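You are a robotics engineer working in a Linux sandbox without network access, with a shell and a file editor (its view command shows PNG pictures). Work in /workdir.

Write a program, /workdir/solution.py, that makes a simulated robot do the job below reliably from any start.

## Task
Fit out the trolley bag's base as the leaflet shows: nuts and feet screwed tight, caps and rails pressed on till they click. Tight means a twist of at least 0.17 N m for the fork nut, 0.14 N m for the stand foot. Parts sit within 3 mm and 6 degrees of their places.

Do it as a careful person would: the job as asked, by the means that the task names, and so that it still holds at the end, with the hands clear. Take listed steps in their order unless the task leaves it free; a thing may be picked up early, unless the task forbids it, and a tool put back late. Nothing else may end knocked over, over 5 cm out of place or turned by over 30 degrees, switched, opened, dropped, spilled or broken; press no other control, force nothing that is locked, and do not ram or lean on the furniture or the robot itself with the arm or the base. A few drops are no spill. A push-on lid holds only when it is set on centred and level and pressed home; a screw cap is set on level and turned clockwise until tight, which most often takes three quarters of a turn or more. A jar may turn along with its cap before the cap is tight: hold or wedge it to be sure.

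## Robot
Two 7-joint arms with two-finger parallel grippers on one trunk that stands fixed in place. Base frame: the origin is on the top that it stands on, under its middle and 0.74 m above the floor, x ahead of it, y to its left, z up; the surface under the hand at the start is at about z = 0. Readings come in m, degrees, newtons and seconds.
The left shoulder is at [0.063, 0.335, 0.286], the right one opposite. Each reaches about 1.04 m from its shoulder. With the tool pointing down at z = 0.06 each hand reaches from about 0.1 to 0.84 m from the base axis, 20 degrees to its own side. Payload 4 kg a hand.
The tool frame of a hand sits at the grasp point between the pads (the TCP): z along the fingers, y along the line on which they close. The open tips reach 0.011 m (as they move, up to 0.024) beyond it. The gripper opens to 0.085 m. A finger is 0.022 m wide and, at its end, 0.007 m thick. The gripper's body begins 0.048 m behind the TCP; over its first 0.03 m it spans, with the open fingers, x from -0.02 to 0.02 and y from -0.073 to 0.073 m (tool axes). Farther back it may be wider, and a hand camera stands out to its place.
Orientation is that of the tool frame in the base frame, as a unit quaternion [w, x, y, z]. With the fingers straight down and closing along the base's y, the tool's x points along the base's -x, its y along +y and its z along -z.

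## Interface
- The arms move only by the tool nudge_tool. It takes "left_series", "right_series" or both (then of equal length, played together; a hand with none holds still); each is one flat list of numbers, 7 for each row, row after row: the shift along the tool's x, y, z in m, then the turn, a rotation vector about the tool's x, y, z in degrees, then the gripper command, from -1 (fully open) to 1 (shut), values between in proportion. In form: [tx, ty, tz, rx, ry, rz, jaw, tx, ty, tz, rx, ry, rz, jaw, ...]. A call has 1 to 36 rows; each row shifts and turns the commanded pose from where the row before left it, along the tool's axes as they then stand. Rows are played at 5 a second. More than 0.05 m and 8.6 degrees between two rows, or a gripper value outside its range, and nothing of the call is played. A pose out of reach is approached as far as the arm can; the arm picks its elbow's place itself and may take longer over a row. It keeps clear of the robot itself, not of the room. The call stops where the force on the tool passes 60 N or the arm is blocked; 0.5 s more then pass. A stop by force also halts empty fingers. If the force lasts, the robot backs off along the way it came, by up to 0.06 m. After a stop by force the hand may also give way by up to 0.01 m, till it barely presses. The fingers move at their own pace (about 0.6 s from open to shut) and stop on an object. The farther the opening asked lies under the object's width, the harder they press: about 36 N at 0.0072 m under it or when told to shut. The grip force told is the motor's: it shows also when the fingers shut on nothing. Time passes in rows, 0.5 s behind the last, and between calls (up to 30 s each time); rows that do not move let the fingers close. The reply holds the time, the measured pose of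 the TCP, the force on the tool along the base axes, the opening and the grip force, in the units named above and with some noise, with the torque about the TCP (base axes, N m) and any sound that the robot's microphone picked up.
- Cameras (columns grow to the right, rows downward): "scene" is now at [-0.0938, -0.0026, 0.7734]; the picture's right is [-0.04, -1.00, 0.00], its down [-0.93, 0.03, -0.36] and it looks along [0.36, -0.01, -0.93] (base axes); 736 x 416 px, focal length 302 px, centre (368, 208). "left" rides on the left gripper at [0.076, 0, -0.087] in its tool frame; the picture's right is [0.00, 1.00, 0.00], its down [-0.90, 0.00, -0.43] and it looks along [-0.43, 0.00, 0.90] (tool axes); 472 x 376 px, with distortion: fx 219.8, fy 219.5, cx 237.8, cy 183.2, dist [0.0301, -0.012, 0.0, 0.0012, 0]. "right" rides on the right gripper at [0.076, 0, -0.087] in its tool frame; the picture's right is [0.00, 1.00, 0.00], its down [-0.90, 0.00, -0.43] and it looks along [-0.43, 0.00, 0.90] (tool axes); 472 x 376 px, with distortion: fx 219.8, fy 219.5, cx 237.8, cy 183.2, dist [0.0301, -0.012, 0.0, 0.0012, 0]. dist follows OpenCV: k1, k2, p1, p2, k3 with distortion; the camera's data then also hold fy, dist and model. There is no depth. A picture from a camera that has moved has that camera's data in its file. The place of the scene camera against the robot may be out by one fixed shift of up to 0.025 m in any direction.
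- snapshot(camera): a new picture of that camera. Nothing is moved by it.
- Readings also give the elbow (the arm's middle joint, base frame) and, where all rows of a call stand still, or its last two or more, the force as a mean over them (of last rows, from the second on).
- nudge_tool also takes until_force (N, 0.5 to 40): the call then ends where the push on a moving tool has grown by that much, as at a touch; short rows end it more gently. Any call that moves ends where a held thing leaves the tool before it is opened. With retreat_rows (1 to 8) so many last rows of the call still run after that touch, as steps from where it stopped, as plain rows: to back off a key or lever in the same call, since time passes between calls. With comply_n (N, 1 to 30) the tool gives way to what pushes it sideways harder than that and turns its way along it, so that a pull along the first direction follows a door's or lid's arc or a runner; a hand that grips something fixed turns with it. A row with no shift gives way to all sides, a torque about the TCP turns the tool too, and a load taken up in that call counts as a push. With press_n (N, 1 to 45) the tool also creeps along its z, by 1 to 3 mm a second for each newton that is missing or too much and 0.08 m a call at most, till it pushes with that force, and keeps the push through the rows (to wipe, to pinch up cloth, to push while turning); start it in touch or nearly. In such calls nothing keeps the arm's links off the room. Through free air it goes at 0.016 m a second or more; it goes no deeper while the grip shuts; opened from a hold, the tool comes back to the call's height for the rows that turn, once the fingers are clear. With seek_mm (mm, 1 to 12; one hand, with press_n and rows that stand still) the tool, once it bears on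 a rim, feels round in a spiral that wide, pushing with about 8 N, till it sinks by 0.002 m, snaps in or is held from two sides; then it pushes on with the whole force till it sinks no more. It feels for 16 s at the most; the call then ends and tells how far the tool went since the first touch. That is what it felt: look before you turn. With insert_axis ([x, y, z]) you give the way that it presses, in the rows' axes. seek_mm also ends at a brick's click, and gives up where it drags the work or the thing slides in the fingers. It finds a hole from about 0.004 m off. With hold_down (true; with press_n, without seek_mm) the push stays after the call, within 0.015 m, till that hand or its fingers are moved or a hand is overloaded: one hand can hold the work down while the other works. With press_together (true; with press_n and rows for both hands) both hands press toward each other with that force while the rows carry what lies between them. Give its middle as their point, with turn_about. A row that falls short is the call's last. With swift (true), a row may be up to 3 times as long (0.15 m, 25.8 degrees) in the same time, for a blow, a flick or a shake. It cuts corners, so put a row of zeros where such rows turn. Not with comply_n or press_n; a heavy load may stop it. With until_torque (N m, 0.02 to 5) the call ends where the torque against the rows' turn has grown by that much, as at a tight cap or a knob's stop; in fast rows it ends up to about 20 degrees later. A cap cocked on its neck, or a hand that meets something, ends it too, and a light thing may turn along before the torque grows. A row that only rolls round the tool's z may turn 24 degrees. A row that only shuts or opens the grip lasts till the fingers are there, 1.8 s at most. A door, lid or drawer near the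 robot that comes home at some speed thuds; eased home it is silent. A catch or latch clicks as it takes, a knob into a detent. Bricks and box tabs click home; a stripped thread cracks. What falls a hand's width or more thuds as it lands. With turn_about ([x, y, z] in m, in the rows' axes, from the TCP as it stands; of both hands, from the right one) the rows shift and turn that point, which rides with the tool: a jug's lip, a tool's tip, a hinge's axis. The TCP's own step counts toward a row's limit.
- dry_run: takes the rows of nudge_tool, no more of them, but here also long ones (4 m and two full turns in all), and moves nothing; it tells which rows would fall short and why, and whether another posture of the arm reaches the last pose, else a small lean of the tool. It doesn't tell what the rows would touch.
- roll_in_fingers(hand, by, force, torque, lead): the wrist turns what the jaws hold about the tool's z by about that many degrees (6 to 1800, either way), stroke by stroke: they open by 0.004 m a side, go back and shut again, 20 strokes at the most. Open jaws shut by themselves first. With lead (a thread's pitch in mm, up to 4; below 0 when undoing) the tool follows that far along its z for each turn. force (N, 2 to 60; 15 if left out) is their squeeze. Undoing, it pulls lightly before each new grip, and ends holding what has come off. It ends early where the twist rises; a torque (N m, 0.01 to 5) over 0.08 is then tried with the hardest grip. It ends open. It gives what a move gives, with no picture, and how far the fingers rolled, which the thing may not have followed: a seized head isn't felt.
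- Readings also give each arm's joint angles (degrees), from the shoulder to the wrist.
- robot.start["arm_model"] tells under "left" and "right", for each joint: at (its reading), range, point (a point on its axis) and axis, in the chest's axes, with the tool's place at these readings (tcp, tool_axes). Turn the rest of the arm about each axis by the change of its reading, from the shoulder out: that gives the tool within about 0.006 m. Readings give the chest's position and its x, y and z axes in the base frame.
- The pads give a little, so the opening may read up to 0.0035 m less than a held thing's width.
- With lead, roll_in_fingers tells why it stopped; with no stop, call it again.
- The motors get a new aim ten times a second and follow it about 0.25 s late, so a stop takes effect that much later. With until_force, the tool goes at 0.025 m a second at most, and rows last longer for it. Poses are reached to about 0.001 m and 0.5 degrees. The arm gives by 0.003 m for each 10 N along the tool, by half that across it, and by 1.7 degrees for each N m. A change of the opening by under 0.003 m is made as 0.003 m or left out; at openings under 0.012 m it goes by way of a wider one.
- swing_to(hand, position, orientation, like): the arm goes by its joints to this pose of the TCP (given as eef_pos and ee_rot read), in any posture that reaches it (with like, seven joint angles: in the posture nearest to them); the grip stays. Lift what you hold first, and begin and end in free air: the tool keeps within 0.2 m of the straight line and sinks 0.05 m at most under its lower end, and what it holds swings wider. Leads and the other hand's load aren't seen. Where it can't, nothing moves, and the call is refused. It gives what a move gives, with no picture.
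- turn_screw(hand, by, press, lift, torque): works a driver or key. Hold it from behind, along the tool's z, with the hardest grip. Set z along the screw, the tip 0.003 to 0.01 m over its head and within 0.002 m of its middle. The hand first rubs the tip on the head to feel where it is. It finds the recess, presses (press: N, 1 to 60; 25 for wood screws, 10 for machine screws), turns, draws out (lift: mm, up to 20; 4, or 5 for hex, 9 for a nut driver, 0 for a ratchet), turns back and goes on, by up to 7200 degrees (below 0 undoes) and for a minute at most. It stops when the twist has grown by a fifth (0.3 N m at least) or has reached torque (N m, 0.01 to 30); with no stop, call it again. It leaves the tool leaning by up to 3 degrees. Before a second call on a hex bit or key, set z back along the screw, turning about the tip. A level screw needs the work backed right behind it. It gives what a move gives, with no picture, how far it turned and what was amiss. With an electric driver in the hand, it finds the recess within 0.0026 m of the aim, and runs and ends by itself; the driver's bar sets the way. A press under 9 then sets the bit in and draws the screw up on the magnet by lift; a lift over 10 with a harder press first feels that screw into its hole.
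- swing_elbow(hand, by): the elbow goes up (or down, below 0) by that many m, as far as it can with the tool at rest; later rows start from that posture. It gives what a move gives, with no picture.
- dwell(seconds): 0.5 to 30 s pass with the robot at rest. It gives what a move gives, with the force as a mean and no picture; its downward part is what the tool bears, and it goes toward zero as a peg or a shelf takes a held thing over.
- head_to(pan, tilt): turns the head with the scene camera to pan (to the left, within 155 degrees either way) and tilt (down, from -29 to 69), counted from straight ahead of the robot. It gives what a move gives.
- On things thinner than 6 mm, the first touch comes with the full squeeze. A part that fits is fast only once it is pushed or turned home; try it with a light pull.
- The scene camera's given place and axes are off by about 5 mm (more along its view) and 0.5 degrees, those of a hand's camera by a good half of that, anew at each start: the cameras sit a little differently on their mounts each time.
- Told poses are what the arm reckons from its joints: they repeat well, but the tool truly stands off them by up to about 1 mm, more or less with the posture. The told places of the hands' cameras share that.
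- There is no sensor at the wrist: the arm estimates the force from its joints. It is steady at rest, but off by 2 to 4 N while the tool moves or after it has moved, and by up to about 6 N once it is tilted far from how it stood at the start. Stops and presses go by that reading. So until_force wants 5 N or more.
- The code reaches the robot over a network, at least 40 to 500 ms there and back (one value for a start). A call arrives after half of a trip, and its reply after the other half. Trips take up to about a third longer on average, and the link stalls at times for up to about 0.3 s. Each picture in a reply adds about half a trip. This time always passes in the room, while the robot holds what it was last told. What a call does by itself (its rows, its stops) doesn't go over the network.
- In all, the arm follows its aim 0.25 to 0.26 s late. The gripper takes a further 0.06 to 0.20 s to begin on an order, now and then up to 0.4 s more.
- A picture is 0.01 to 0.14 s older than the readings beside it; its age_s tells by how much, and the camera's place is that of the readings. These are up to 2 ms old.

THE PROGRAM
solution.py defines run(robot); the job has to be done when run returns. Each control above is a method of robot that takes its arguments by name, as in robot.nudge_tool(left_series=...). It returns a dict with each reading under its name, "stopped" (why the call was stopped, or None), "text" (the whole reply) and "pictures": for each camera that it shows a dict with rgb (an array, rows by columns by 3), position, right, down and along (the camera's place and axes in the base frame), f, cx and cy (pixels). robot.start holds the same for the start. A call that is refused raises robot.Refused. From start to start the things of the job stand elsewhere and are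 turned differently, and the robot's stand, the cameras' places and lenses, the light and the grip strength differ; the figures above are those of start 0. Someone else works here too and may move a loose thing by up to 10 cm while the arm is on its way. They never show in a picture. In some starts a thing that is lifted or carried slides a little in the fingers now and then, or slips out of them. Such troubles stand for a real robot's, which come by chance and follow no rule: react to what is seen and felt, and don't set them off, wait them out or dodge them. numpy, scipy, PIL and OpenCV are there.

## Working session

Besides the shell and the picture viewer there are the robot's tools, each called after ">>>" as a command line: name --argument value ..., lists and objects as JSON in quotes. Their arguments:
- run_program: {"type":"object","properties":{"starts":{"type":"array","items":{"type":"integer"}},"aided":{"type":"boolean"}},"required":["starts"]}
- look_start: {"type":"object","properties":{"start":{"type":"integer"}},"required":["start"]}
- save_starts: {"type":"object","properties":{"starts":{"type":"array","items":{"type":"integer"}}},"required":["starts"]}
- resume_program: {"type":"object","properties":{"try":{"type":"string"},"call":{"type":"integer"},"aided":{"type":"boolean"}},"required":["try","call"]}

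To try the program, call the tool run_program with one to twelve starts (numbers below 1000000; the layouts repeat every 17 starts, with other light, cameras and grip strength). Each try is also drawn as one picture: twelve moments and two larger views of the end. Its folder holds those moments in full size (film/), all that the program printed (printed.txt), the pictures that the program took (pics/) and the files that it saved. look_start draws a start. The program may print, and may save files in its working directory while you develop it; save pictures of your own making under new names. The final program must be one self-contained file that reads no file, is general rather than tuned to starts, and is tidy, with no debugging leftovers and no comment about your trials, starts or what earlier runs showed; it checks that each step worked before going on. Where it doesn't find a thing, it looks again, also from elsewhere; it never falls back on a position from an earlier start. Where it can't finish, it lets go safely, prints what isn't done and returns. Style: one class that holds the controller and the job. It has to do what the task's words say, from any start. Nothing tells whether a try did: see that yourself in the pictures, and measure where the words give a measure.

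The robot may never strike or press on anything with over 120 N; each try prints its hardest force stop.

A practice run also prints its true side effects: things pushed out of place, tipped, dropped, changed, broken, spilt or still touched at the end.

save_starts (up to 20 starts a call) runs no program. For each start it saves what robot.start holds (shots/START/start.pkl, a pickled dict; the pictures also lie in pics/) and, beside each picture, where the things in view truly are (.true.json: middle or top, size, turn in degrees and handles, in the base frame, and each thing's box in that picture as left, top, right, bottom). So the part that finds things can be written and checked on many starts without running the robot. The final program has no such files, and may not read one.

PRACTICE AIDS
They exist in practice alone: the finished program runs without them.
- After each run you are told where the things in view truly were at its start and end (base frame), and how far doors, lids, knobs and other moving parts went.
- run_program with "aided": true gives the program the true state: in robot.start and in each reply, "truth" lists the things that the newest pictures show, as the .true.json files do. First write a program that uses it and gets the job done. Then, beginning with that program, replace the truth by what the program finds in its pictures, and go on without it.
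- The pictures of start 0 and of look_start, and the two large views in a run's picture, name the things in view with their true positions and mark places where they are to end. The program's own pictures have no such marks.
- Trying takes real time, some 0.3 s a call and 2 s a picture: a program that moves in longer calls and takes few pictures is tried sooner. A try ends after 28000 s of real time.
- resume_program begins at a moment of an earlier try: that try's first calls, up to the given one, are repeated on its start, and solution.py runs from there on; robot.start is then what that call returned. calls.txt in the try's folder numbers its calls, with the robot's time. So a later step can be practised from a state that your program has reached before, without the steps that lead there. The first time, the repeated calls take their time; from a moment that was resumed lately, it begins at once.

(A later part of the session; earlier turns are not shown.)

```bash
cd /workdir && sed -n 1,520p solution.py
```

```text
"""Fits out the trolley bag's base as its leaflet shows.

The pan and the parts are modelled as unions of convex pieces and found by fitting their edges to the pictures.
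Each part is taken, set down more handily if need be, brought to its slot by sight and touch, made fast and checked.

Lengths are in metres and angles in degrees, unless said otherwise. A pose is a 4x4 matrix; a part's own z is its
upright or its axis.
"""
import contextlib
import functools
import itertools
import math
import re

import cv2
import numpy as np
from scipy.linalg import block_diag
from scipy.spatial import ConvexHull
from scipy.spatial.transform import Rotation

MM = 0.001
X, Y, Z = np.eye(3)
HANDS = ("left", "right")
SIDES = {"left": 1, "right": -1}


class Bag:
    """A bundle of named values, equal only to itself."""

    def __init__(self, **values):
        self.__dict__.update(values)


# ---------------------------------------------------------------- poses

def unit(v):
    v = np.asarray(v, float)
    return v / (np.linalg.norm(v, axis=-1, keepdims=True) + 1e-15)


def rotation(vector):
    return cv2.Rodrigues(np.asarray(vector, float))[0]


def rotation_vector(matrix):
    return Rotation.from_matrix(matrix[:3, :3]).as_rotvec()


def pose_of(position=(0, 0, 0), axes=None):
    pose = np.eye(4)
    pose[:3, 3] = position
    if axes is not None:
        pose[:3, :3] = axes
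    return pose


def shift(x=0.0, y=0.0, z=0.0):
    return pose_of((x, y, z))


def turn(axis, degrees):
    return pose_of(axes=rotation(unit(axis) * math.radians(degrees)))


def inverse(pose):
    return pose_of(-pose[:3, :3].T @ pose[:3, 3], pose[:3, :3].T)


def carry(pose, points):
    return np.asarray(points, float) @ pose[:3, :3].T + pose[:3, 3]


def moved(pose, vector):
    return pose_of(pose[:3, 3] + vector, pose[:3, :3])


def twisted(pose, twist):
    """The pose shifted by twist[:3] and turned about its origin by twist[3:], in outer axes."""
    return pose_of(pose[:3, 3] + twist[:3], rotation(twist[3:]) @ pose[:3, :3])


def angle_between(a, b):
    return math.degrees(math.acos(np.clip(unit(a) @ unit(b), -1, 1)))


def apart(a, b):
    """Distance and angle in degrees between two poses."""
    cosine = (np.trace(a[:3, :3].T @ b[:3, :3]) - 1) / 2
    return np.linalg.norm(a[:3, 3] - b[:3, 3]), math.degrees(math.acos(np.clip(cosine, -1, 1)))


def alike(a, b):
    distance, angle = apart(a, b)
    return distance < 0.025 and angle < 25


def heading(vector):
    return math.degrees(math.atan2(vector[1], vector[0]))


def aligning(a, b):
    """The least turn that takes direction a to direction b."""
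    axis = np.cross(a, b)
    if np.linalg.norm(axis) < 1e-9:
        axis = np.cross(a, X if abs(unit(a)[0]) < 0.9 else Y)
    return turn(axis, angle_between(a, b))


def pointing_down(yaw=0.0, pitch=0.0):
    return turn(Z, yaw) @ turn(Y, 180 + pitch)


def lean_of(tools):
    """The angle in degrees between the fingers and straight down."""
    return np.degrees(np.arccos(np.clip(-tools[..., 2, 2], -1, 1)))


# ---------------------------------------------------------------- shapes, as unions of convex pieces

def box(x0, x1, y0, y1, z0, z1):
    """The corners of a box between these bounds in mm."""
    return np.array(list(itertools.product((x0, x1), (y0, y1), (z0, z1))), float) * MM


def lathe(profile, x=0.0, y=0.0, sides=32):
    """A convex body of revolution from (radius, height) pairs in mm."""
    angles = np.arange(sides) * 2 * np.pi / sides
    return np.array([(x + r * math.cos(a), y + r * math.sin(a), z) for r, z in profile for a in angles]) * MM


def rounded_box(half_x, half_y, radius, levels):
    """A slab with round upright corners; levels are (inset, height) pairs in mm."""
    points = []
    for (inset, z), quarter, step in itertools.product(levels, range(4), range(7)):
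        a, middle = (quarter + step / 6) * np.pi / 2, (quarter + 0.5) * np.pi / 2
        points.append((math.copysign(half_x - radius, math.cos(middle)) + (radius - inset) * math.cos(a),
                       math.copysign(half_y - radius, math.sin(middle)) + (radius - inset) * math.sin(a), z))
    return np.array(points) * MM


def ring(centre, normal, radius):
    """The rim of a hole or of a coloured disc, in mm."""
    return np.array(centre, float) * MM, np.array(normal, float), radius * MM, False


def band(height, radius):
    """A groove or a change of colour round a body of revolution, in mm."""
    return Z * height * MM, Z, radius * MM, True


def make_shape(pieces, rings=(), spacing=1.5, crease=50):
    """Bounding planes of each piece, and points along all edges with the normals of their two faces."""
    planes, rows = [], []
    for points in pieces:
        hull = ConvexHull(points)
        planes.append(np.unique(hull.equations.round(6) + 0.0, axis=0))
        for face, neighbours in enumerate(hull.neighbors):
            for corner, other in enumerate(neighbours):
                n1, n2 = hull.equations[face, :3], hull.equations[other, :3]
                if other > face and n1 @ n2 < 0.9999:
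                    a, b = points[np.delete(hull.simplices[face], corner)]
                    length = np.linalg.norm(b - a)
                    count = max(1, round(length / (spacing * MM)))
                    rows += [np.r_[a + (b - a) * (k + 0.5) / count, (b - a) / length, n1, n2,
                                   angle_between(n1, n2) > crease, length / count] for k in range(count)]
    for centre, normal, radius, radial in rings:
        u = aligning(Z, normal)[:3, 0]
        v = np.cross(normal, u)
        count = max(12, round(2 * np.pi * radius / (spacing * MM)))
        for a in np.arange(count) * 2 * np.pi / count:
            spoke = u * math.cos(a) + v * math.sin(a)
            face = spoke if radial else normal
            rows.append(np.r_[centre + radius * spoke, np.cross(normal, spoke), face, face, 1,
                              2 * np.pi * radius / count])
    rows, corners = np.array(rows), np.vstack(pieces)
    low, high = corners.min(0), corners.max(0)
    middle = (low + high) / 2
    return Bag(pieces=pieces, planes=planes, corners=corners, low=low, high=high, middle=middle,
               radius=np.linalg.norm(corners - middle, axis=1).max(), points=rows[:, :3], tangents=rows[:, 3:6],
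               face1=rows[:, 6:9], face2=rows[:, 9:12], sharp=rows[:, 12] > 0, lengths=rows[:, 13])


def skin(pieces, spacing):
    """Points all over the surface of convex pieces, about so many mm apart."""
    points = []
    for piece in pieces:
        for a, b, c in piece[ConvexHull(piece).simplices]:
            count = math.ceil(max(np.linalg.norm([b - a, c - a, c - b], axis=1)) / (0.6 * spacing * MM))
            shares = np.argwhere(np.tri(count + 1)[::-1]) / count
            points.append(a + shares @ [b - a, c - a])
    points = np.vstack(points)
    middle = points.mean(0)
    points = points[np.argsort(-np.linalg.norm(points - middle, axis=1))]
    return points[np.unique((points / (spacing * MM)).round(), axis=0, return_index=True)[1]]


def first_hit(shape, eye, rays):
    """Where eye + t * ray first enters the shape (t; infinite for a miss), in the shape's frame."""
    best, towards = np.full(len(rays), np.inf), shape.middle - eye
    near = np.flatnonzero(towards @ towards - (unit(rays) @ towards) ** 2 < shape.radius ** 2)
    for planes in shape.planes:
        slope = rays[near] @ planes[:, :3].T
        slope[np.abs(slope) < 1e-12] = 1e-12
        t = -(planes[:, :3] @ eye + planes[:, 3]) / slope
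        enter, leave = np.where(slope < 0, t, -np.inf).max(1), np.where(slope > 0, t, np.inf).min(1)
        best[near] = np.where((enter < leave) & (leave > 0), np.minimum(best[near], enter), best[near])
    return best


def clearance(shape, points):
    """A lower bound of each point's distance from the shape; below zero inside it."""
    return np.min([(points @ planes[:, :3].T + planes[:, 3]).max(1) for planes in shape.planes], axis=0)


def gap_to(shape, pose, points, within):
    """The least clearance of the points from a placed shape, if under `within`."""
    local = (points - pose[:3, 3]) @ pose[:3, :3]
    near = local[((local > shape.low - within) & (local < shape.high + within)).all(1)]
    return min(within, clearance(shape, near).min()) if len(near) else within


def along_segment(a, b, points):
    """Each point's distance from the segment between a and b."""
    share = np.clip((points - a) @ (b - a) / ((b - a) @ (b - a)), 0, 1)
    return np.linalg.norm(points - a - share[:, None] * (b - a), axis=1)


# ---------------------------------------------------------------- cameras and model fitting

def make_view(picture, mount):
    """A picture with its camera; `mount` is how the camera truly sits against its told place."""
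    axes = Rotation.from_matrix(np.array([picture["right"], picture["down"], picture["along"]], float).T)
    told = pose_of(picture["position"], axes.as_matrix())
    return Bag(told=told, pose=told @ mount, focal=np.array([picture["f"], picture.get("fy", picture["f"])]),
               centre=np.array([picture["cx"], picture["cy"]]), dist=np.array(picture.get("dist", np.zeros(5)), float),
               image=np.array(picture["rgb"], np.float32), matter=None, blind=None)


def project(view, points):
    local = (np.asarray(points, float).reshape(-1, 3) - view.pose[:3, 3]) @ view.pose[:3, :3]
    x, y = (local[:, :2] / np.maximum(local[:, 2:], 1e-3)).clip(-1.9, 1.9).T
    k1, k2, p1, p2, _ = view.dist
    r2 = x * x + y * y
    gain = 1 + k1 * r2 + k2 * np.minimum(r2, 2.5) ** 2
    return np.c_[x * gain + 2 * p1 * x * y + p2 * (r2 + 2 * x * x),
                 y * gain + 2 * p2 * x * y + p1 * (r2 + 2 * y * y)] * view.focal + view.centre


def rays_through(view, pixels):
    matrix = np.array([[view.focal[0], 0, view.centre[0]], [0, view.focal[1], view.centre[1]], [0, 0, 1]])
    flat = cv2.undistortPoints(np.array(pixels, float).reshape(-1, 1, 2), matrix, view.dist).reshape(-1, 2)
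    return np.c_[flat, np.ones(len(flat))] @ view.pose[:3, :3].T


def on_level(view, pixels, height):
    rays = rays_through(view, pixels)
    return view.pose[:3, 3] + rays * (height - view.pose[2, 3]) / np.minimum(rays[:, 2:], -1e-3)


def in_frame(view, pixels, border=3):
    return ((pixels >= border) & (pixels < np.array(view.image.shape[1::-1]) - border)).all(-1)


def sample(image, pixels):
    pixels = np.asarray(pixels, np.float32)
    if not len(pixels):
        return np.zeros(pixels.shape[:-1] + image.shape[2:], image.dtype)
    flat = pixels.reshape(len(pixels), -1, 2)
    values = cv2.remap(image, flat[..., 0], flat[..., 1], cv2.INTER_LINEAR, borderMode=cv2.BORDER_REPLICATE)
    return values.reshape(pixels.shape[:-1] + image.shape[2:])


def seen_edges(shape, pose, view, others=()):
    """The shape's edge points that this view shows, each with its pixel and its normal in the picture."""
    eye = carry(inverse(pose), view.pose[:3, 3])
    rays = shape.points - eye
    front1, front2 = (rays * shape.face1).sum(1) < 0, (rays * shape.face2).sum(1) < 0
    index = np.flatnonzero((front1 != front2) | (front1 & shape.sharp))
    rays, limb = rays[index], (front1 != front2)[index]
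    across = unit(np.cross(rays, shape.tangents[index]))
    across *= np.where((across * (shape.face1 + shape.face2)[index]).sum(1) < 0, -1, 1)[:, None]
    depth = np.linalg.norm(rays, axis=1)
    keep = first_hit(shape, eye, rays + across * 0.05 * MM) > 1 - 0.6 * MM / depth
    outline = limb & np.isinf(first_hit(shape, eye, rays + across * (depth * 1.5 / view.focal[0])[:, None]))
    world = carry(pose, shape.points[index])
    pixels = project(view, world)
    along = project(view, world + shape.tangents[index] @ pose[:3, :3].T * 0.1 * MM) - pixels
    scale = np.linalg.norm(along, axis=1) + 1e-9
    normals = np.c_[-along[:, 1], along[:, 0]] / scale[:, None]
    outward = project(view, world + across @ pose[:3, :3].T * 0.1 * MM) - pixels
    normals *= np.where((normals * outward).sum(1) < 0, -1, 1)[:, None]
    keep &= in_frame(view, pixels) & ((world - view.pose[:3, 3]) @ view.pose[:3, 2] > 0.02)
    if view.blind is not None and keep.any():
        keep &= sample(view.blind, pixels) == 0
    for other, other_pose in others:
        if keep.any():
            back = inverse(other_pose)
            other_eye = carry(back, view.pose[:3, 3])
            keep[keep] = first_hit(other, other_eye, carry(back, world[keep]) - other_eye) > 1 - 0.6 * MM / depth[keep]
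    weights = np.minimum(shape.lengths[index] * scale / (0.1 * MM), 4.0) / 2
    return Bag(points=shape.points[index][keep], pixels=pixels[keep], normals=normals[keep], outline=outline[keep],
               weights=weights[keep])


def seek_edges(view, edges, reach):
    """For each edge point, how far along its normal the picture's edge lies, and how clear it is (0 to 1)."""
    steps = np.arange(-reach - 2, reach + 2.01, 0.5)
    line = edges.pixels[:, None] + edges.normals[:, None] * steps[:, None]
    side = edges.normals[:, None, ::-1] * (-0.7, 0.7)
    profile = sum(sample(view.image, line + side * k) for k in (-1, 0, 1)) / 3
    slope = np.linalg.norm(profile[:, 4:] + profile[:, 3:-1] - profile[:, 1:-3] - profile[:, :-4], axis=2) / 3
    inner = slope[:, 1:-1]
    places = steps[3:-3]
    merit = np.where((inner >= slope[:, :-2]) & (inner > slope[:, 2:]), inner / (inner + 10), 0)
    if view.matter is not None:
        matter = sample(view.matter, line)
        drop = matter[:, :-6] - matter[:, 6:]
        merit *= np.where(edges.outline[:, None], np.clip(0.45 + 0.8 * drop, 0.1, 1), 1)
    best = (merit * np.exp(-0.5 * (places / reach) ** 2)).argmax(1)
    row = np.arange(len(best))
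    before, peak, after = slope[row, best], slope[row, best + 1], slope[row, best + 2]
    offsets = places[best] + 0.25 * np.clip((after - before) / (2 * peak - before - after + 1e-6), -1, 1)
    return offsets, np.where(merit[row, best] > 0, np.clip((peak - 2.5) / 6, 0, 1), 0)


def stiffness(spreads, axes=np.eye(3)):
    """The weight of a belief in a pose, from its spreads in mm along these axes and in degrees about them."""
    frame = np.kron(np.eye(2), axes[:3, :3])
    return frame @ np.diag(np.r_[np.array(spreads[:3]) * MM, np.radians(spreads[3:])] ** -2.0) @ frame.T


def twist_between(start, end):
    return np.r_[end[:3, 3] - start[:3, 3], rotation_vector(end[:3, :3] @ start[:3, :3].T)]


def refine(shape, pose, views, reaches, belief, others=(), camera=None, swell=0.001):
    """Pulls the shape's edges onto those of the pictures, held by a belief (a pose and its stiffness).

    With `camera`, the stiffness of the belief that the camera sits as told, its mount is fitted as well,
    and with it the arm's small error in each view. Glare may move the whole outline by about `swell` pixels.
    Each round seeks the edges within one of the `reaches`, in pixels. The fit's `share` tells how much of them agree.
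    """
    unknowns, beliefs = [pose], [belief]
    if camera is not None:
        unknowns += [inverse(views[0].told) @ views[0].pose] + [np.eye(4)] * len(views)
        beliefs += [(np.eye(4), camera)] + [(np.eye(4), stiffness((0.5, 0.5, 0.5, 0.1, 0.1, 0.1)))] * len(views)
    hold = block_diag(*(weight for _, weight in beliefs), swell ** -2)
    for reach in reaches:
        rows, found = [], []
        for index, view in enumerate(views):
            edges = seen_edges(shape, unknowns[0], view, others)
            world, told = carry(unknowns[0], edges.points), view.told[:3, :3]
            pull = np.array([((project(view, world + 0.1 * MM * axis) - edges.pixels) * edges.normals).sum(1)
                             for axis in (X, Y, Z)]).T / (0.1 * MM)
            blocks = [np.c_[pull, np.cross(world - unknowns[0][:3, 3], pull)]]
            if camera is not None:
                ride = -np.c_[pull @ told, np.cross(world - view.pose[:3, 3], pull) @ told]
                blocks += [ride] + [ride * (k == index) for k in range(len(views))]
            rows.append(np.c_[np.hstack(blocks), edges.outline])
            found.append(np.c_[(*seek_edges(view, edges, reach), edges.weights)] if len(world) else np.zeros((0, 3)))
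        rows, (offsets, clear, weights) = np.vstack(rows), np.vstack(found).T
        wanted = np.concatenate([twist_between(now, then) for now, (then, _) in zip(unknowns, beliefs)] + [[0]])
        step = np.zeros(len(hold))
        for tolerance in reach * np.array([1, 0.6, 0.4, 0.3, 0.25, 0.25]):
            trust = weights * clear / (1 + ((offsets - rows @ step) / tolerance) ** 2) ** 2 / max(0.7, 0.2 * reach) ** 2
            normal = rows.T @ (rows * trust[:, None]) + hold
            step = np.linalg.solve(normal, rows.T @ (trust * offsets) + hold @ wanted)
        unknowns = [twisted(now, twist) for now, twist in zip(unknowns, step[:-1].reshape(-1, 6))]
        for view, error in zip(views, unknowns[2:]):
            view.pose = view.told @ error @ unknowns[1]
    agreed = (weights * clear * np.exp(-0.5 * ((offsets - rows @ step) / 0.7) ** 2)).sum()
    return Bag(pose=unknowns[0], mount=unknowns[:2][-1], agreed=agreed, length=weights.sum(),
               share=agreed / max(weights.sum(), 1e-9))


# ---------------------------------------------------------------- the arms

def other_hand(hand):
    return HANDS[hand == "left"]


def make_arm(model, chest):
    """The arm's joint axes with all joints at zero, in the base frame."""
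    undo, axes, points = pose_of(chest), [], []
    for at, point, axis in zip(model["at"], np.array(model["point"]), np.array(model["axis"])):
        axes.append(undo[:3, :3] @ unit(axis))
        points.append(carry(undo, point))
        undo = undo @ pose_of(point) @ turn(axis, -at) @ pose_of(-point)
    axes, points = np.array(axes), np.array(points)
    tool = undo @ pose_of(model["tcp"], np.array(model["tool_axes"]).T)
    return Bag(axes=axes, points=points, tool=tool, signs=np.sign(axes.sum(1)), limits=np.array(model["range"]),
               shoulder=np.r_[points[0, :2], points[1, 2]], upper=points[3, 2] - points[1, 2],
               fore=points[5, 2] - points[3, 2], wrist=tool[2, 3] - points[5, 2])


def forward(arm, joints):
    """The tool's pose, and the shoulder, elbow and wrist, at these joint angles."""
    pose, places = np.eye(4), []
    for angle, point, axis in zip(np.radians(joints), arm.points, arm.axes):
        places.append(pose[:3, :3] @ point + pose[:3, 3])
        spin = rotation(axis * angle)
        pose = pose @ pose_of(point - spin @ point, spin)
    return pose @ arm.tool, np.array(places)[1::2]


def postures(arm, tool, swivels):
    """Joint angles that reach the pose, with the elbow swung from straight up by each of the swivels."""
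    line = tool[:3, 3] - arm.wrist * tool[:3, 2] - arm.shoulder
    span = np.linalg.norm(line)
    if not 0.2 < span < arm.upper + arm.fore - 0.01:
        return np.zeros((0, 7))
    along = (span ** 2 + arm.upper ** 2 - arm.fore ** 2) / (2 * span)
    side = unit(np.cross(line, Z) + 1e-9)
    swivels = np.radians(swivels)[:, None]
    upper = line / span * along + math.sqrt(arm.upper ** 2 - along ** 2) * (
        np.cos(swivels) * np.cross(side, line / span) + np.sin(swivels) * side)
    found = []
    for lean in (1, -1):
        q1 = np.arctan2(lean * upper[:, 1], lean * upper[:, 0])
        q2 = lean * np.arccos(upper[:, 2] / arm.upper)
        frame = Rotation.from_euler("ZY", np.c_[q1, q2])
        fore = frame.inv().apply(line - upper)
        q3, q4 = np.arctan2(fore[:, 1], fore[:, 0]), np.arccos(fore[:, 2] / arm.fore)
        rest = (frame * Rotation.from_euler("ZY", np.c_[q3, q4])).inv().as_matrix() @ tool[:3, :3] @ arm.tool[:3, :3].T
        for bend in (1, -1):
            found.append(np.c_[q1, q2, q3, q4, np.arctan2(bend * rest[:, 1, 2], bend * rest[:, 0, 2]),
                               bend * np.arccos(rest[:, 2, 2].clip(-1, 1)),
                               np.arctan2(bend * rest[:, 2, 1], -bend * rest[:, 2, 0])])
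    return np.degrees(np.vstack(found)) * arm.signs


def tip_reach(width):
    """How far the finger tips reach beyond the TCP at this opening."""
    return (math.sqrt(57.5 ** 2 - (width / MM / 2 - 5.7) ** 2) - 33) * MM


@functools.lru_cache(None)
def hand_model(millimetres):
    """The hand at this opening in the tool frame: the pieces that its camera sees, and points all over it."""
    def both_sides(half, outline):
        return [np.array([(x, side * y, z) for x in (-half, half) for y, z in outline]) * MM for side in (1, -1)]

    gap, tip = millimetres / 2, tip_reach(millimetres * MM) / MM
    knuckle = 60 + 15 * millimetres / 85
    fingers = (both_sides(11, [(gap, tip), (gap + 7.3, tip), (gap, tip - 38), (gap + 7.3, tip - 38)])
               + both_sides(8, [(gap + 7, tip - 4), (gap + 14, tip - 12), (gap + 16, tip - 45), (gap + 2, tip - 45)]))
    links = (both_sides(14, [(gap + 10, tip - 42), (gap + 31, tip - 45), (knuckle, -67), (knuckle - 8, -92), (30, -80)])
             + both_sides(19.5, [(gap, tip - 43), (gap + 15, tip - 43), (22, -66), (5, -62)]))
    palm = [box(-16, 16, -20, 20, -80, -48), lathe([(38, -170), (38, -72), (25, -60)], sides=12)]
    fittings = [box(30, 97, -15, 15, -118, -84), box(-55, -28, -22, 22, -118, -84), box(0, 80, -44, 44, -168, -140)]
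    return Bag(shape=make_shape(fingers + links + palm, spacing=100), fingers=skin(fingers, 4),
               body=skin(links + palm + fittings, 12))


# ---------------------------------------------------------------- the kit, in mm

def make_kind(name, colours, pieces, rings, rests, pinches, twins=(), round_=False, count=2, crease=50):
    """A kind of part. Rests are the directions in it that may point down; the first is that of its place.

    A pinch is a cost, a closing direction, the point between the pads, the width there, and how far the tips may pass
    that point, best first. Twins are turns that leave the part as it was; a round part also keeps under any spin.
    """
    grasps = []
    for cost, closing, point, width, depths in pinches:
        leans = [0] if round_ and closing[2] else np.arange(0, 360, 7.5)
        for (lesser, depth), lean in itertools.product(enumerate(depths), leans):
            along = turn(closing, lean)[:3, :3] @ (-X if closing[2] else -Z)
            for side in (1,) if round_ else (1, -1):
                axes = np.c_[np.cross(side * closing, along), side * closing, along]
                pose = pose_of(np.array(point) * MM + along * (depth * MM - tip_reach(width * MM)), axes)
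                grasps.append(Bag(pose=pose, width=width * MM, cost=cost + 0.6 * lesser))
    spins = [turn(Z, angle) for angle in (range(0, 360, 15) if round_ else (0,))]
    return Bag(name=name, colours=colours, shape=make_shape(pieces, rings, crease=crease), skin=skin(pieces, 4),
               rests=unit(rests), grasps=grasps, round=round_, count=count,
               twins=np.array([twin @ spin for twin in (np.eye(4), *twins) for spin in spins]))


def on_both_sides(*pieces, axis=1):
    return [piece * np.where(np.arange(3) == axis, side, 1) for piece in pieces for side in (1, -1)]


FORK = make_kind(
    "wheel fork", "grey",
    pieces=[box(-47, 47, -19, 19, 0, 5), *on_both_sides(box(6, 40, 11.6, 19, 5, 47)),
            box(6, 9, -11.6, 11.6, 5, 9.3), box(37, 40, -11.6, 11.6, 5, 9.3)],
    rings=[ring((-33, 0, 5), Z, 3.6), ring((23, 0, 5), Z, 4.6), ring((-33, 0, 0), -Z, 3.6), ring((23, 0, 0), -Z, 4.6),
           *(ring((23, side * y, 35.6), side * facing * Y, 4.5)
             for y, facing in ((19, 1), (11.6, -1)) for side in (1, -1))],
    rests=[-Z, Y, -Y, Z, (0.99, 0, 0.15), (-0.62, 0, 0.78)],
    pinches=[(0, Y, (23, 0, 30), 38, (10, 2)), (1, X, (23, 15.3, 32), 34, (8, 2)), (1, X, (23, -15.3, 32), 34, (8, 2)),
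             (5, Z, (23, 0, 23.5), 47, (2,)), (6, Y, (0, 0, 2.5), 38, (8,))])
NUT = make_kind(
    "fork nut", "shiny", round_=True,
    pieces=[lathe([(12.5, -4), (12.5, 8)]), lathe([(7.5, -8), (7.5, -4)])],
    rings=[ring((0, 0, side * 8), side * Z, 2.8) for side in (1, -1)],
    rests=[-Z, X, Z, (0.75, 0, -0.66)],
    pinches=[(0, Y, (0, 0, 2), 25, (6, 3, 0)), (3, Y, (0, 0, -4), 25, (3,)), (3, Y, (0, 0, 8), 25, (3,)),
             (5, Z, (0, 0, 0), 16, (4, 0, -3))])
WHEEL = make_kind(
    "wheel", "dark", round_=True, twins=[turn(X, 180)],
    pieces=[lathe([(23, -10.5), (27, -7.2), (28, 0), (27, 7.2), (23, 10.5)], sides=40)],
    rings=[ring((0, 0, side * 10.5), side * Z, radius) for side in (1, -1) for radius in (4.2, 19.2)],
    rests=[X, -Z],
    pinches=[(0, Z, (0, 0, 0), 21, (-15,)), (1, Y, (0, 0, 0), 56, (4,))])
PIN = make_kind(
    "axle pin", "shiny", round_=True,
    pieces=[lathe([(7, -14), (7.8, -13), (7.8, 0)]), lathe([(3.95, 0), (3.95, 47.3), (2.4, 48.8)], sides=20)],
    rings=[],
    rests=[X, (0.996, 0, 0.09), -Z],
    pinches=[(0, Y, (0, 0, -13.5), 16, (5, 3)), (4, Y, (0, 0, 16), 8, (3,)), (5, Z, (0, 0, 17.4), 63, (3,))])
AXLE_CAP = make_kind(
    "axle cap", "yellow", round_=True,
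    pieces=[lathe([(9, 0), (8.8, 15.8)])],
    rings=[ring((0, 0, 0), -Z, 4.2), band(10.5, 8.9)],
    rests=[X, -Z, Z],
    pinches=[(0, Y, (0, 0, 14), 18, (2.7,)), (1, Y, (0, 0, 8), 18, (4, 0)), (5, Z, (0, 0, 8), 16, (4, 0, -3))])
FOOT = make_kind(
    "stand foot", "grey", round_=True,
    pieces=[lathe([(17, 0), (14, 62)])],
    rings=[ring((0, 0, 0), -Z, 3), band(56, 14.3)],
```

```bash
cd /workdir && sed -n 520,1000p solution.py
```

```text
    rings=[ring((0, 0, 0), -Z, 3), band(56, 14.3)],
    rests=[-Z, (1, 0, 0.048), Z],
    pinches=[(0, Y, (0, 0, 40), 31, (12, 5)), (1, Y, (0, 0, 24), 32, (6,)), (5, Z, (0, 0, 31), 62, (6, 0))])
RAIL = make_kind(
    "skid rail", "dark", twins=[turn(Z, 180)], crease=30,
    pieces=[np.vstack([box(-46, 46, -9, 9, 0, 8.4), box(-35.8, 35.8, -8.6, 8.6, 17, 17)])],
    rings=[ring((side * 35, 0, 0), -Z, 3.2) for side in (1, -1)],
    rests=[-Z, Y, Z],
    pinches=[(0, Y, (0, 0, 8.5), 18, (5, 2, -1, -4)), (1, Y, (15, 0, 8.5), 18, (4,)), (2, Z, (0, 0, 8.5), 17, (-4,))])
HANDLE = make_kind(
    "grab handle", "dark", twins=[turn(Z, 180)], count=1,
    pieces=[box(-60, 60, -11, 11, 0, 5), rounded_box(33, 9.6, 2, [(1, 23.5), (0, 24.5), (0, 32), (1.6, 33.7)]),
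            *on_both_sides(box(25, 33, -8.3, 8.3, 5, 23.5), axis=0)],
    rings=[ring((side * 48, 0, z), facing * Z, 3.6) for side in (1, -1) for z, facing in ((5, 1), (0, -1))],
    rests=[-Z, (0, 1, 0.04), Z],
    pinches=[(0, Y, (0, 0, 28), 19.6, (10, 5)), (1, X, (0, 0, 24), 66, (6, 2)), (5, Z, (0, 0, 17), 34, (3,)),
             (6, Z, (20, 0, 17), 34, (3,)), (6, Y, (0, 0, 2.5), 22, (4,))])
HANDLE_CAP = make_kind(
    "handle cap", "shiny", round_=True,
    pieces=[lathe([(8.4, 0), (8.3, 13.9)])],
    rings=[ring((0, 0, 0), -Z, 3), band(9.7, 8.4)],
    rests=[-Z, X, Z],
    pinches=[(0, Y, (0, 0, 7), 17, (4.5, 2.5)), (1, Y, (0, 0, 9), 17, (1.5, 0)), (3, Y, (0, 0, 1), 17, (3,)),
             (3, Y, (0, 0, 13), 17, (3,)), (5, Z, (0, 0, 7), 14, (4, 0, -3))])
KINDS = (FORK, NUT, WHEEL, PIN, AXLE_CAP, FOOT, RAIL, HANDLE, HANDLE_CAP)
# Turns about a part's x after which it looks much the same.
LOOKALIKES = {NUT: (180,), FOOT: (180,), RAIL: (90, 180, 270)}

# The pan's frame lies in the middle of its top, with x towards the leaflet; the bench is given in that frame.
PAN_TOP, BOARD_TOP = 37 * MM, 8.8 * MM
PAN = make_shape([rounded_box(95, 140, 16, [(0, -28), (0, -3), (0.9, -0.9), (3, 0)])], spacing=5)
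STUDS = make_shape([lathe([(3, 0), (3, height - 0.8), (2.2, height)], x, side * y, 16) for side in (1, -1)
                    for x, y, height in ((-66, 108, 11), (-66, 48, 14), (-2, 42, 7.3), (68, 42, 7.3), (6, 108, 21))])
FITTED_PAN = make_shape(PAN.pieces + STUDS.pieces, spacing=3)
BOARD = make_shape([box(-116, 212, -380, 380, -37, -28.2)], spacing=10)
TABLE = make_shape([box(-900, 900, -1500, 1500, -300, -37)], spacing=1000)
HOLDERS = make_shape(on_both_sides(box(-106, -55, 100, 151, -28, -8), box(55, 106, 100, 151, -28, -8),
                                   box(-34, -12, 303, 317, -28, -18), box(24, 37, 269, 301, -28, -13),
                                   box(145, 151, 152, 178, -28, -22), box(179, 185, 152, 178, -28, -22),
                                   box(58, 66, 104, 112, 0, 5)), spacing=10)
LETTERING = make_shape([box(-35, -25, -28, 28, 0, 0.1), box(-112, -99, 273, 368, -28.2, -28.1)], spacing=100)
# Room that is left to the leaflet, the wall and whatever else stands round the work.
BACKDROP = make_shape([np.vstack([box(231, 500, -285, 285, -37, -37), box(383, 500, -285, 285, 245, 245)]),
                       box(410, 500, -1200, 1200, -37, 1000), box(208, 500, -1200, -408, -37, 75),
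                       box(-130, 130, -1200, -640, -37, 30), box(100, 500, 700, 1200, -37, 150)], spacing=100)
WORK_AREA = box(-340, 400, -620, 620, 0, 0)
# How a part lies if it is in its cradle on the board.
CRADLES = [(kind, shift(x * MM, side * y * MM, z * MM) @ turn(X, side * 90)) for side in (1, -1)
           for kind, x, y, z in ((WHEEL, 165, 165, 0), (PIN, 30.5, 305, -10.2), (AXLE_CAP, -23, 318, -11))]
# Flat places on the pan and the board: for setting a part down, and for touching a held one down.
SPARE_PLACES = MM * np.array([(x, 0, 0) for x in (33, -20, 62, 150)] + [
    (x, side * y, 0) for side in (1, -1)
    for x, y in ((180, 70), (-85, 215), (20, 215), (130, 250), (165, 350), (90, 350), (-70, 350))])
GAUGE_PLACES = MM * np.array([(33, y, 0) for y in (-35, 0, 35)] + [(-25, y, 0) for y in (-15, 15)])

# The leaflet's steps: the part, its place on the left, how far out along its way it is still free, how near it must
# come to have caught on, and the part that it goes on.
STEPS = ((FORK, (39, 108, 0), 24, 2.8, None),
         (NUT, (6, 108, 14), 18, 11, FORK),
         (WHEEL, (62, 108, 35), 43, 4, FORK),
         (PIN, (62, 127, 35), 53, 4, WHEEL),
         (AXLE_CAP, (62, 88.5, 35), 15, 4, PIN),
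         (FOOT, (-66, 108, 0), 14, 7.5, None),
         (RAIL, (33, 42, 0), 10, 5.5, None),
         (HANDLE, (-66, 0, 0), 17, 3, None),
         (HANDLE_CAP, (-66, 48, 6), 11, 10, HANDLE))


def make_slots():
    """The places of all parts in the leaflet's order. A slot is filled once its part is in it, and done once fast."""
    slots = []
    for kind, (x, y, z), free, caught, host in STEPS:
        for side in (1, -1)[:kind.count]:
            spin = turn(X, side * 90) if kind in (WHEEL, PIN, AXLE_CAP) else turn(Z, 90 * (kind is HANDLE))
            hosts = [slot for slot in slots if slot.kind is host and (slot.side == side or host.count == 1)]
            slots.append(Bag(kind=kind, side=side, pose=shift(x * MM, side * y * MM, z * MM) @ spin,
                             way={PIN: -side * Y, AXLE_CAP: side * Y}.get(kind, -Z), free=free * MM, caught=caught * MM,
                             hosts=hosts + (hosts[0].hosts if hosts else []),
                             filled=False, done=False, tries=0, idle_runs=0))
    return slots


@functools.lru_cache(4)
def assembly(slots, pan=True):
    """The parts in these slots as one shape, with or without the pan."""
    pieces = [carry(slot.pose, piece) for slot in slots for piece in slot.kind.shape.pieces]
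    return make_shape(FITTED_PAN.pieces + pieces, spacing=3) if pan else make_shape(pieces)


# ---------------------------------------------------------------- telling parts from the bench

SURFACES = np.array([(81, 109, 95), (180, 151, 112), (203, 66, 83)], np.float32)  # mat, wood, pan
COARSE = 4  # pixels to a cell of the coarse masks
WALL = 0.5  # how much a shiny wall counts


def ramp(value, low, high):
    return np.clip((value - low) / (high - low), 0, 1)


def widened(mask, pixels):
    return cv2.dilate(mask.astype(np.uint8), cv2.getStructuringElement(cv2.MORPH_ELLIPSE, (2 * pixels + 1,) * 2)) > 0


def redness(view):
    red, green, blue = view.image.transpose(2, 0, 1)
    return ((red > 1.8 * green) & (blue > 0.85 * green)).astype(np.float32)


def spot_pan(view):
    """The pose of the red patch that has the pan's size, or None."""
    _, labels, stats, _ = cv2.connectedComponentsWithStats(redness(view).astype(np.uint8))
    for label in np.flatnonzero(stats[1:, cv2.CC_STAT_AREA] > 1000) + 1:
        points = on_level(view, np.argwhere(labels == label)[:, ::-1], PAN_TOP)[:, :2]
        centre, sides, angle = cv2.minAreaRect(points.astype(np.float32))
        if np.abs(np.sort(sides) - (PAN.high - PAN.low)[:2]).sum() < 0.05:
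            return shift(*centre, PAN_TOP) @ turn(Z, (angle + 90 * (sides[0] > sides[1]) + 90) % 180 - 90)
    return None


def has_moved(pan, view):
    """Whether the view shows the pan's red beside where the pan is thought to be."""
    pixels = np.argwhere((redness(view) * (view.blind == 0))[::COARSE, ::COARSE])[:, ::-1] * COARSE
    if not len(pixels):
        return False
    gaps = np.min([clearance(PAN, carry(inverse(pan), on_level(view, pixels, height)))
                   for height in np.linspace(BOARD_TOP, PAN_TOP, 8)], axis=0)
    return ((gaps > 0.005) & (gaps < 0.11)).sum() * (COARSE * pixel_size(view, pan[:3, 3])) ** 2 > 500 * MM ** 2


def levelled(pan):
    return shift(*pan[:2, 3], PAN_TOP) @ turn(Z, heading(pan[:3, 0]))


def draw(canvas, shape, pixels, chosen=None):
    """Fills the shape's pieces, given the pixels of all its corners; or only what the chosen corners span."""
    ends = np.cumsum([len(piece) for piece in shape.pieces[:-1]], dtype=int)
    for index in np.split(np.arange(len(pixels)), ends) if chosen is None else [chosen]:
        cv2.fillConvexPoly(canvas, cv2.convexHull((pixels[index] * 16).round().astype(np.int32)), 1, cv2.LINE_8, 4)
    return canvas


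def silhouette(view, shape, pose):
    canvas, corners = np.zeros(view.image.shape[:2], np.uint8), carry(pose, shape.corners)
    if ((corners - view.pose[:3, 3]) @ view.pose[:3, 2]).max() > 0.02:
        draw(canvas, shape, project(view, corners))
    return canvas > 0


def imprint(size, kind, pixels, heights):
    """How plainly the part shows in each pixel: a shiny part's walls mirror the bench, so only its top is sure to."""
    canvas = draw(np.zeros(size, np.float32), kind.shape, pixels)
    if kind.colours != "shiny":
        return canvas
    return draw(canvas * WALL, kind.shape, pixels, heights > heights.max() - 0.3 * np.ptp(heights))


def read_colours(view, pan, room):
    """Marks where the view is blocked, and how much each pixel differs from the bare bench."""
    height, width = view.image.shape[:2]
    grid = np.mgrid[:height // COARSE, :width // COARSE][::-1].reshape(2, -1).T * COARSE + (COARSE - 1) / 2
    eye, rays = view.pose[:3, 3], unit(rays_through(view, grid))

    def hit(shape, pose=pan):
        return first_hit(shape, carry(inverse(pose), eye), rays @ pose[:3, :3])

    def picture(mask):
        return cv2.resize(mask.reshape(height // COARSE, -1).astype(np.float32), (width, height)) > 0.3

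    ground = carry(inverse(room), on_level(view, grid, 0))[:, :2]
    blocked = ((ground < WORK_AREA.min(0)[:2]) | (ground > WORK_AREA.max(0)[:2])).any(1)
    for solid in ((BACKDROP, room), *view.hands):
        blocked |= np.isfinite(hit(*solid))
    for start, end, radius in view.links:
        balls = np.linspace(start, end, 2 + int(np.linalg.norm(end - start) / 0.025)) - eye
        blocked |= ((balls ** 2).sum(1) - np.maximum(rays @ balls.T, 0) ** 2 < (radius - 0.007) ** 2).any(1)
    view.blind = widened(picture(blocked), 3).astype(np.uint8)
    on_pan, on_holders = hit(PAN), hit(HOLDERS)
    view.busy = (widened(picture((on_holders < on_pan) | np.isfinite(hit(LETTERING))), 2)
                 | widened(silhouette(view, STUDS, pan), 3))
    surface = np.where(on_pan < on_holders, 2, np.isfinite(np.minimum(hit(BOARD), on_pan)).astype(int))
    smooth = cv2.GaussianBlur(view.image, (0, 0), 0.7)
    shown = ~blocked if (~blocked).sum() > 50 else np.ones(len(grid), bool)
    smooth /= np.median(sample(smooth, grid[shown]) / SURFACES[surface[shown]], axis=0).clip(0.2).astype(np.float32)
    near = [widened(picture(surface == k), 5) for k in range(3)]
    difference = np.full((height, width), 9, np.float32)
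    palette = [(SURFACES[0], near[0], 0.4), (SURFACES[1], near[1], 0.5)]
    palette += [(SURFACES[2] + sheen, near[2], 0.25) for sheen in (-20, 0, 25)]
    palette += [(SURFACES[2] + share * (SURFACES[k] - SURFACES[2]), near[2] & near[k], 0.4)
                for k in (0, 1) for share in (0.25, 0.5, 0.75)]
    for colour, where, shade in palette:
        light = np.clip(smooth[where] @ colour / (colour @ colour), shade, 1.4)[:, None]
        off = np.linalg.norm(smooth[where] / light - colour, axis=1) / np.linalg.norm(colour)
        difference[where] = np.minimum(difference[where], off)
    view.matter, view.tone = ramp(difference, 0.045, 0.105).astype(np.float32), smooth
    view.likeness = {kind.colours: likeness(view, kind.colours) for kind in KINDS}


def likeness(view, colours):
    """For each pixel, from -1 to 1, whether it may show a part of these colours."""
    red, green, blue = view.tone.transpose(2, 0, 1)
    yellow = ramp(1 - blue / (green + 8), 0.4, 0.55) * ramp(green / (red + 8), 0.5, 0.65)
    bright = (red + green + blue) / 3
    fitting = {"yellow": yellow,
               "shiny": (1 - yellow) * ramp(bright, 25, 75),
               "grey": (1 - yellow) * ramp(bright, 5, 45) * ramp(bright, 220, 160),
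               "dark": (1 - yellow) * ramp(bright, 150, 80)}[colours]
    bare = 0.35 if colours == "shiny" else 1
    return (view.matter * (1.5 * fitting - 0.5) - bare * (1 - view.matter)).astype(np.float32)


def weigh(view, others):
    """Prepares the view's evidence for parts beyond those that are known."""
    taken = np.zeros(view.blind.shape, bool)
    for shape, pose in others:
        taken |= silhouette(view, shape, pose)
    view.trust = (np.where(view.busy, 0.3, 1) * (view.blind == 0) * ~widened(taken, 2)).astype(np.float32)
    view.evidence = {colours: like * view.trust for colours, like in view.likeness.items()}


def ground_under(pan, points, inset=0.0):
    """The height of the pan, the board or the mat under each point."""
    local = carry(inverse(pan), points)
    inside = [np.minimum(local - shape.low, shape.high - local)[:, :2].min(1) > inset for shape in (PAN, BOARD)]
    return np.select(inside, (PAN_TOP, BOARD_TOP), 0)


def settled(kind, rest, pose, pan):
    """The pose let down on the bench on that rest.

    It tips over the board's edge where its middle lies beyond that, or nearly so if it was tipped before.
    """
    middle, down = carry(pose, kind.skin.mean(0)), pose[:3, :3] @ rest
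    pose = pose_of(middle) @ aligning(down, -Z) @ pose_of(-middle) @ pose
    x, y = carry(inverse(pan), middle)[:2]
    edges = [(x - BOARD.high[0], Y), (BOARD.low[0] - x, -Y), (y - BOARD.high[1], -X), (BOARD.low[1] - y, X)]
    hinge, best = pan[:3, :3] @ max(edges, key=lambda edge: edge[0])[1], None
    points = carry(pose, kind.skin)
    inset = 3 * MM * (ground_under(pan, points, 3 * MM).max() == 0)
    across = np.ptp(ground_under(pan, points[points[:, 2] < points[:, 2].min() + 1.5 * MM], inset)) > 0
    middle = middle + np.cross(hinge, Z) * 0.25 * kind.shape.radius * (across and angle_between(down, -Z) > 3)
    for angle in range(0, 56 if across else 1, 2):
        tipped = pose_of(middle) @ turn(hinge, angle) @ pose_of(-middle) @ pose
        points = carry(tipped, kind.skin)
        lift = (ground_under(pan, points, inset) - points[:, 2]).max()
        if best and lift > best[0] + 0.2 * MM:
            break
        if not best or lift < best[0] - 0.02 * MM:
            best = lift, moved(tipped, Z * lift)
    return best[1]


def straddles(pan, points, margin=0.0):
    """Whether the points lie over an edge of the board or the pan, or that near to one."""
    return np.ptp(ground_under(pan, np.vstack([points + margin * way for way in (X, -X, Y, -Y)]))) > 0


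def stances(kind, rest):
    """The part on this rest at all headings, its middle over the origin."""
    base = aligning(rest, -Z)
    base[:3, 3] = -carry(base, kind.shape.middle)
    base[2, 3] -= carry(base, kind.shape.corners)[:, 2].min()
    poses = [turn(Z, yaw) @ base for yaw in range(0, 360, 15)]
    half = any(apart(poses[0] @ twin, poses[12])[1] < 5 for twin in kind.twins)
    return poses[:1] if kind.round and abs(rest[2]) == 1 else poses[:12] if half else poses


def screen(views, place, kinds, reach):
    """Slides each stance's shadow over the views' evidence near the place; yields the best scores and poses."""
    cell = 2 * MM
    half, moves = 60, round(reach / cell)
    steps = np.arange(-half - moves, half + moves + 1) * cell
    plane = place + np.stack(np.meshgrid(steps, steps, 0), -1).reshape(-1, 3)
    flattened = []
    for view in views:
        pixels = project(view, plane).reshape(len(steps), -1, 2)
        inside = in_frame(view, pixels, 0)
        flattened.append({colours: sample(evidence, pixels) * inside for colours, evidence in view.evidence.items()})
    for kind in kinds:
        distinct = 40 if kind.shape.radius < 0.02 else 130
        for rest in kind.rests:
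            tried = []
            for stance in stances(kind, rest):
                corners, total = carry(stance, kind.shape.corners), 0
                for view, flat in zip(views, flattened):
                    eye = view.pose[:3, 3] - place
                    shadow = (eye + (corners - eye) * (eye[2] / np.maximum(eye[2] - corners[:, 2:], 0.01)))[:, :2]
                    shadow = np.clip(shadow / cell + half, 0, 2 * half)
                    (left, top), (right, bottom) = shadow.min(0).astype(int), shadow.max(0).astype(int) + 1
                    template = imprint((bottom - top, right - left), kind, shadow - (left, top), corners[:, 2])
                    total += cv2.matchTemplate(flat[kind.colours][top:bottom + 2 * moves, left:right + 2 * moves],
                                               template, cv2.TM_CCORR)
                _, score, _, (x, y) = cv2.minMaxLoc(total)
                tried.append((score, moved(stance, place + np.array([x - moves, y - moves, 0]) * cell)))
            while tried:
                score, pose = max(tried, key=lambda entry: entry[0])
                yield score, kind, rest, pose
                tried = [entry for entry in tried if apart(entry[1], pose)[1] > distinct]


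def pixel_size(view, point):
    return np.linalg.norm(point - view.pose[:3, 3]) / view.focal[0]


def scored(fit, kind, views):
    """Adds how well the fitted part explains the views."""
    fit.kind, fit.area, fit.cover, corners = kind, 1e-9, 0, carry(fit.pose, kind.shape.corners)
    for view in views:
        plain = imprint(view.trust.shape, kind, project(view, corners), corners[:, 2])
        evidence = view.evidence[kind.colours]
        fit.area += (plain * view.trust).sum()
        fit.cover += (evidence * np.where(evidence > 0, plain > 0, plain))[plain > 0].sum()
    fit.score = fit.cover * (0.7 + 0.5 * fit.share) + 12 * (fit.agreed - 0.4 * fit.length)
    return fit


def plausible(fit):
    return fit.cover > max(0.15, 0.85 - fit.share) * fit.area and fit.share > 0.35 and fit.score > 60


def stands_out(fit, view):
    """Whether the fitted part's colours differ from those around it, as a patch of glare's don't."""
    inside = silhouette(view, fit.kind.shape, fit.pose)
    core = ~widened(~inside, 1) & (view.trust > 0)
    around = widened(inside, 5) & ~widened(inside, 2) & (view.trust > 0)
    if min(core.sum(), around.sum()) < 5:
        return True
    return np.abs(np.log((view.tone[core] + 10) / np.median(view.tone[around] + 10, axis=0))).max(1).mean() > 0.16


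def examine(kind, pose, views, pan, others, rest=None, spreads=(10, 10, 1, 0.7, 0.7, 15), slack=0.008, rounds=2):
    """Fits a part near the pose; given a rest, it lies on the bench with that side down."""
    middle = carry(pose, kind.shape.middle)
    reach = np.clip(slack / min(pixel_size(view, middle) for view in views), 3, 14)
    for _ in range(rounds):
        if rest is not None:
            pose = settled(kind, rest, pose, pan)
        fit = refine(kind.shape, pose, views, (reach, max(2, reach / 2)), (pose, stiffness(spreads)), others)
        pose, reach = fit.pose, max(2, reach / 3)
    fit.rest, fit.cradle = rest, None
    return scored(fit, kind, views)


def examine_cradle(kind, cradle, views, pan, others):
    """Fits a part that lies in this cradle, which gives it its height and its heading."""
    fit = examine(kind, pan @ cradle, views, pan, others, spreads=(3, 3, 0.01, 0.01, 0.01, 0.05), slack=0.005)
    fit.cradle = cradle
    return fit


def middle_of(part):
    return carry(part.pose, part.kind.shape.middle)


def turned_over(kind, pose, angle):
    """The pose with the part turned about its x, keeping about the same room."""
    middle = kind.skin.mean(0)
    return pose @ pose_of(middle) @ turn(X, angle) @ pose_of(-middle)


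def same_lie(a, b):
    """Whether two fits show the same kind of part lying in the same way."""
    return (a.kind is b.kind and np.linalg.norm(middle_of(a) - middle_of(b)) < 3 * MM
            and np.einsum("ij,kij->k", a.pose[:3, :3], (b.pose @ b.kind.twins)[:, :3, :3]).max() > 2.9)


def best_first(fits):
    return sorted(fits, key=lambda fit: -fit.score)


def resting_fits(views, place, pan, others, kinds, reach):
    """The fits of parts that may lie near the place on one of their rests."""
    ranked, rough = sorted(screen(views, place, kinds, reach), key=lambda entry: -entry[0]), []
    for score, kind, rest, pose in ranked[:30]:
        if score > 0.55 * ranked[0][0] > 0:
            tips = (0, 5) if kind.shape.radius > 0.03 and straddles(pan, carry(pose, kind.skin)) else (0,)
            rough += [examine(kind, pose @ turn(np.cross(rest, X + Y + Z), tip), views, pan, others, rest,
                              slack=kind.shape.radius / 6 + 0.002, rounds=1) for tip in tips]
    rough = best_first(rough)
    distinct = [fit for rank, fit in enumerate(rough) if not any(same_lie(fit, better) for better in rough[:rank])]
    fits = [examine(fit.kind, fit.pose, views, pan, others, fit.rest, slack=0.003) for fit in distinct[:8]]
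    for fit in best_first(fits)[:2]:
        if fit.kind in LOOKALIKES:
            pose = turned_over(fit.kind, fit.pose, 180)
            rest = max(fit.kind.rests, key=lambda rest: -pose[2, :3] @ rest)
            fits.append(examine(fit.kind, pose, views, pan, others, rest, slack=0.003))
    for fit in fits:
        fit.score -= 0.04 * abs(fit.score) * (fit.rest @ fit.kind.rests[0] < 0.99)
    return fits


def identify(views, place, pan, others, kinds=KINDS, reach=0.036):
    """The fits of the parts that may lie near the place: on a rest, in a cradle, or propped up on something."""
    place = np.r_[place[:2], ground_under(pan, [place])]
    fits = resting_fits(views, place, pan, others, kinds, reach)
    for kind, pose in CRADLES:
        if kind in kinds and np.linalg.norm(carry(pan @ pose, kind.shape.middle)[:2] - place[:2]) < reach + 0.01:
            fits.append(examine_cradle(kind, pose, views, pan, others))
            fits[-1].score *= 1.5
    props = [(HOLDERS, pan), (STUDS, pan), *others]
    for fit in best_first(fits)[:3]:
        points = carry(fit.pose, fit.kind.skin)
        propped = (straddles(pan, points, 0.004)
                   or any(gap_to(*prop, points, 0.004) < 0.004 for prop in props if prop[0] is not PAN)
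                   or any(along_segment(a, b, points).min() < radius + 0.004 for a, b, radius in views[0].links))
        if propped and fit.share < 0.65 and fit.cradle is None:
            free = examine(fit.kind, fit.pose, views, pan, others, spreads=(5, 5, 4, 15, 15, 15), rounds=3)
            free.score -= 0.1 * abs(free.score) + 80
            points = carry(free.pose, free.kind.skin)
            if any(gap_to(*prop, points, 0.003) < 0.003 for prop in props + [(TABLE, pan), (BOARD, pan)]):
                fits.append(free)
    return fits


def visible(view, points, others):
    """Which of the points the view shows."""
    pixels = project(view, points)
    seen = in_frame(view, pixels) & (sample(view.blind, pixels) == 0)
    for shape, pose in others:
        eye = carry(inverse(pose), view.pose[:3, 3])
        seen &= first_hit(shape, eye, carry(inverse(pose), points) - eye) > 0.995
    return seen


def blobs(view, pan):
    """The places where the view shows matter that no known part explains, the largest first."""
    mask = (view.matter * view.trust > 0.5).astype(np.uint8)
    mask = cv2.morphologyEx(mask, cv2.MORPH_OPEN, np.ones((3, 3), np.uint8))
    depth = cv2.distanceTransform(mask, cv2.DIST_L2, 3)
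    count, labels = cv2.connectedComponents(mask)
    inland = ~widened(np.pad(view.blind[1:-1, 1:-1], 1, constant_values=1), 7)
    found = []
    for label in np.flatnonzero(np.bincount(labels[inland], minlength=count)[1:] >= 12) + 1:
        pixels = np.argwhere(labels == label)[:, ::-1]
        depths = depth[labels == label]
        core = pixels[depths.argmax()]
        level = ground_under(pan, on_level(view, core, PAN_TOP + 0.008))[0]
        if level < PAN_TOP:
            level = min(BOARD_TOP, ground_under(pan, on_level(view, core, BOARD_TOP + 0.01))[0])
        points = on_level(view, pixels, level + 0.012)
        size = pixel_size(view, points[depths.argmax()])
        near = points[np.linalg.norm(points - points[depths.argmax()], axis=1) < 0.045]
        if depths.max() * size > 3 * MM and len(near) * size ** 2 > 90 * MM ** 2:
            found.append((len(near) * size ** 2, near.mean(0)))
    return [place for _, place in sorted(found, key=lambda entry: -entry[0])]


def righting(kind, rest, away):
    """How far the part may be tipped off this rest, onto its edge in that direction, and still surely fall back.

    Also how high its middle must rise for it to tumble off the rest in any way but by rolling.
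    """
    corners = kind.shape.corners - kind.skin.mean(0)
    height, rolls = (corners @ rest).max(), kind.round and abs(rest[2]) < 0.9
    footprint = corners[corners @ rest > height - 0.6 * MM]
    axes = [Z] if rolls else [axis for axis in (X, Y, Z) if abs(axis @ rest) < 0.9]
    ways = [away] + [side * axis for axis in axes for side in (1, -1)]
    widths = (footprint @ unit(np.cross(np.cross(rest, ways), rest)).T).max(0)
    return max(0, math.degrees(math.atan2(widths[0], height)) - 7), math.hypot(widths[1:].min(), height)
# ---------------------------------------------------------------- the controller and the job

OPEN = 0.085
TRAVEL_HEIGHT = 0.125  # above everything on the bench
APPROACH = 0.055  # the last stretch to a grasp, along the fingers
MAX_LEAN = 58
ROOMY = 0.024  # a gap to the robot or the furniture beyond which an arm isn't cramped
SHOVE = 0.04
TOUCH = 6  # newtons
TIGHT = {NUT: 0.25, FOOT: 0.2}  # newton metres
MAX_TRIES = 20
MAX_BUMPS = 3
CAMERA = pose_of((0.0763, 0, -0.0866), np.array([[0, 1, 0], [-0.9028, 0, -0.4301], [-0.4301, 0, 0.9028]]).T)
MAST = [(np.array(a), np.array(b), radius) for a, b, radius in (
    ((0, 0, 0), (0, 0, 0.05), 0.055),
    ((0.045, 0, 0.125), (-0.08, 0, 0.1), 0.047),
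    ((0, 0, 0.13), (-0.17, 0, 0.7), 0.04))]
# Where to try round an aim that misses, and how far apart for the parts that go in level.
SPIRAL = np.array([(math.sin(2.4 * k), math.cos(2.4 * k)) for k in range(12)]) * np.arange(12)[:, None] ** 0.5 * MM
STRIDES = {PIN: (1.1, 0.6), AXLE_CAP: (0.3, 0.3)}
# A grid over the bench, for keeping track of where a part may still lie unseen.
CELLS = np.mgrid[-0.33:0.24:0.02, -0.61:0.62:0.02, 0:1].T[0]
```

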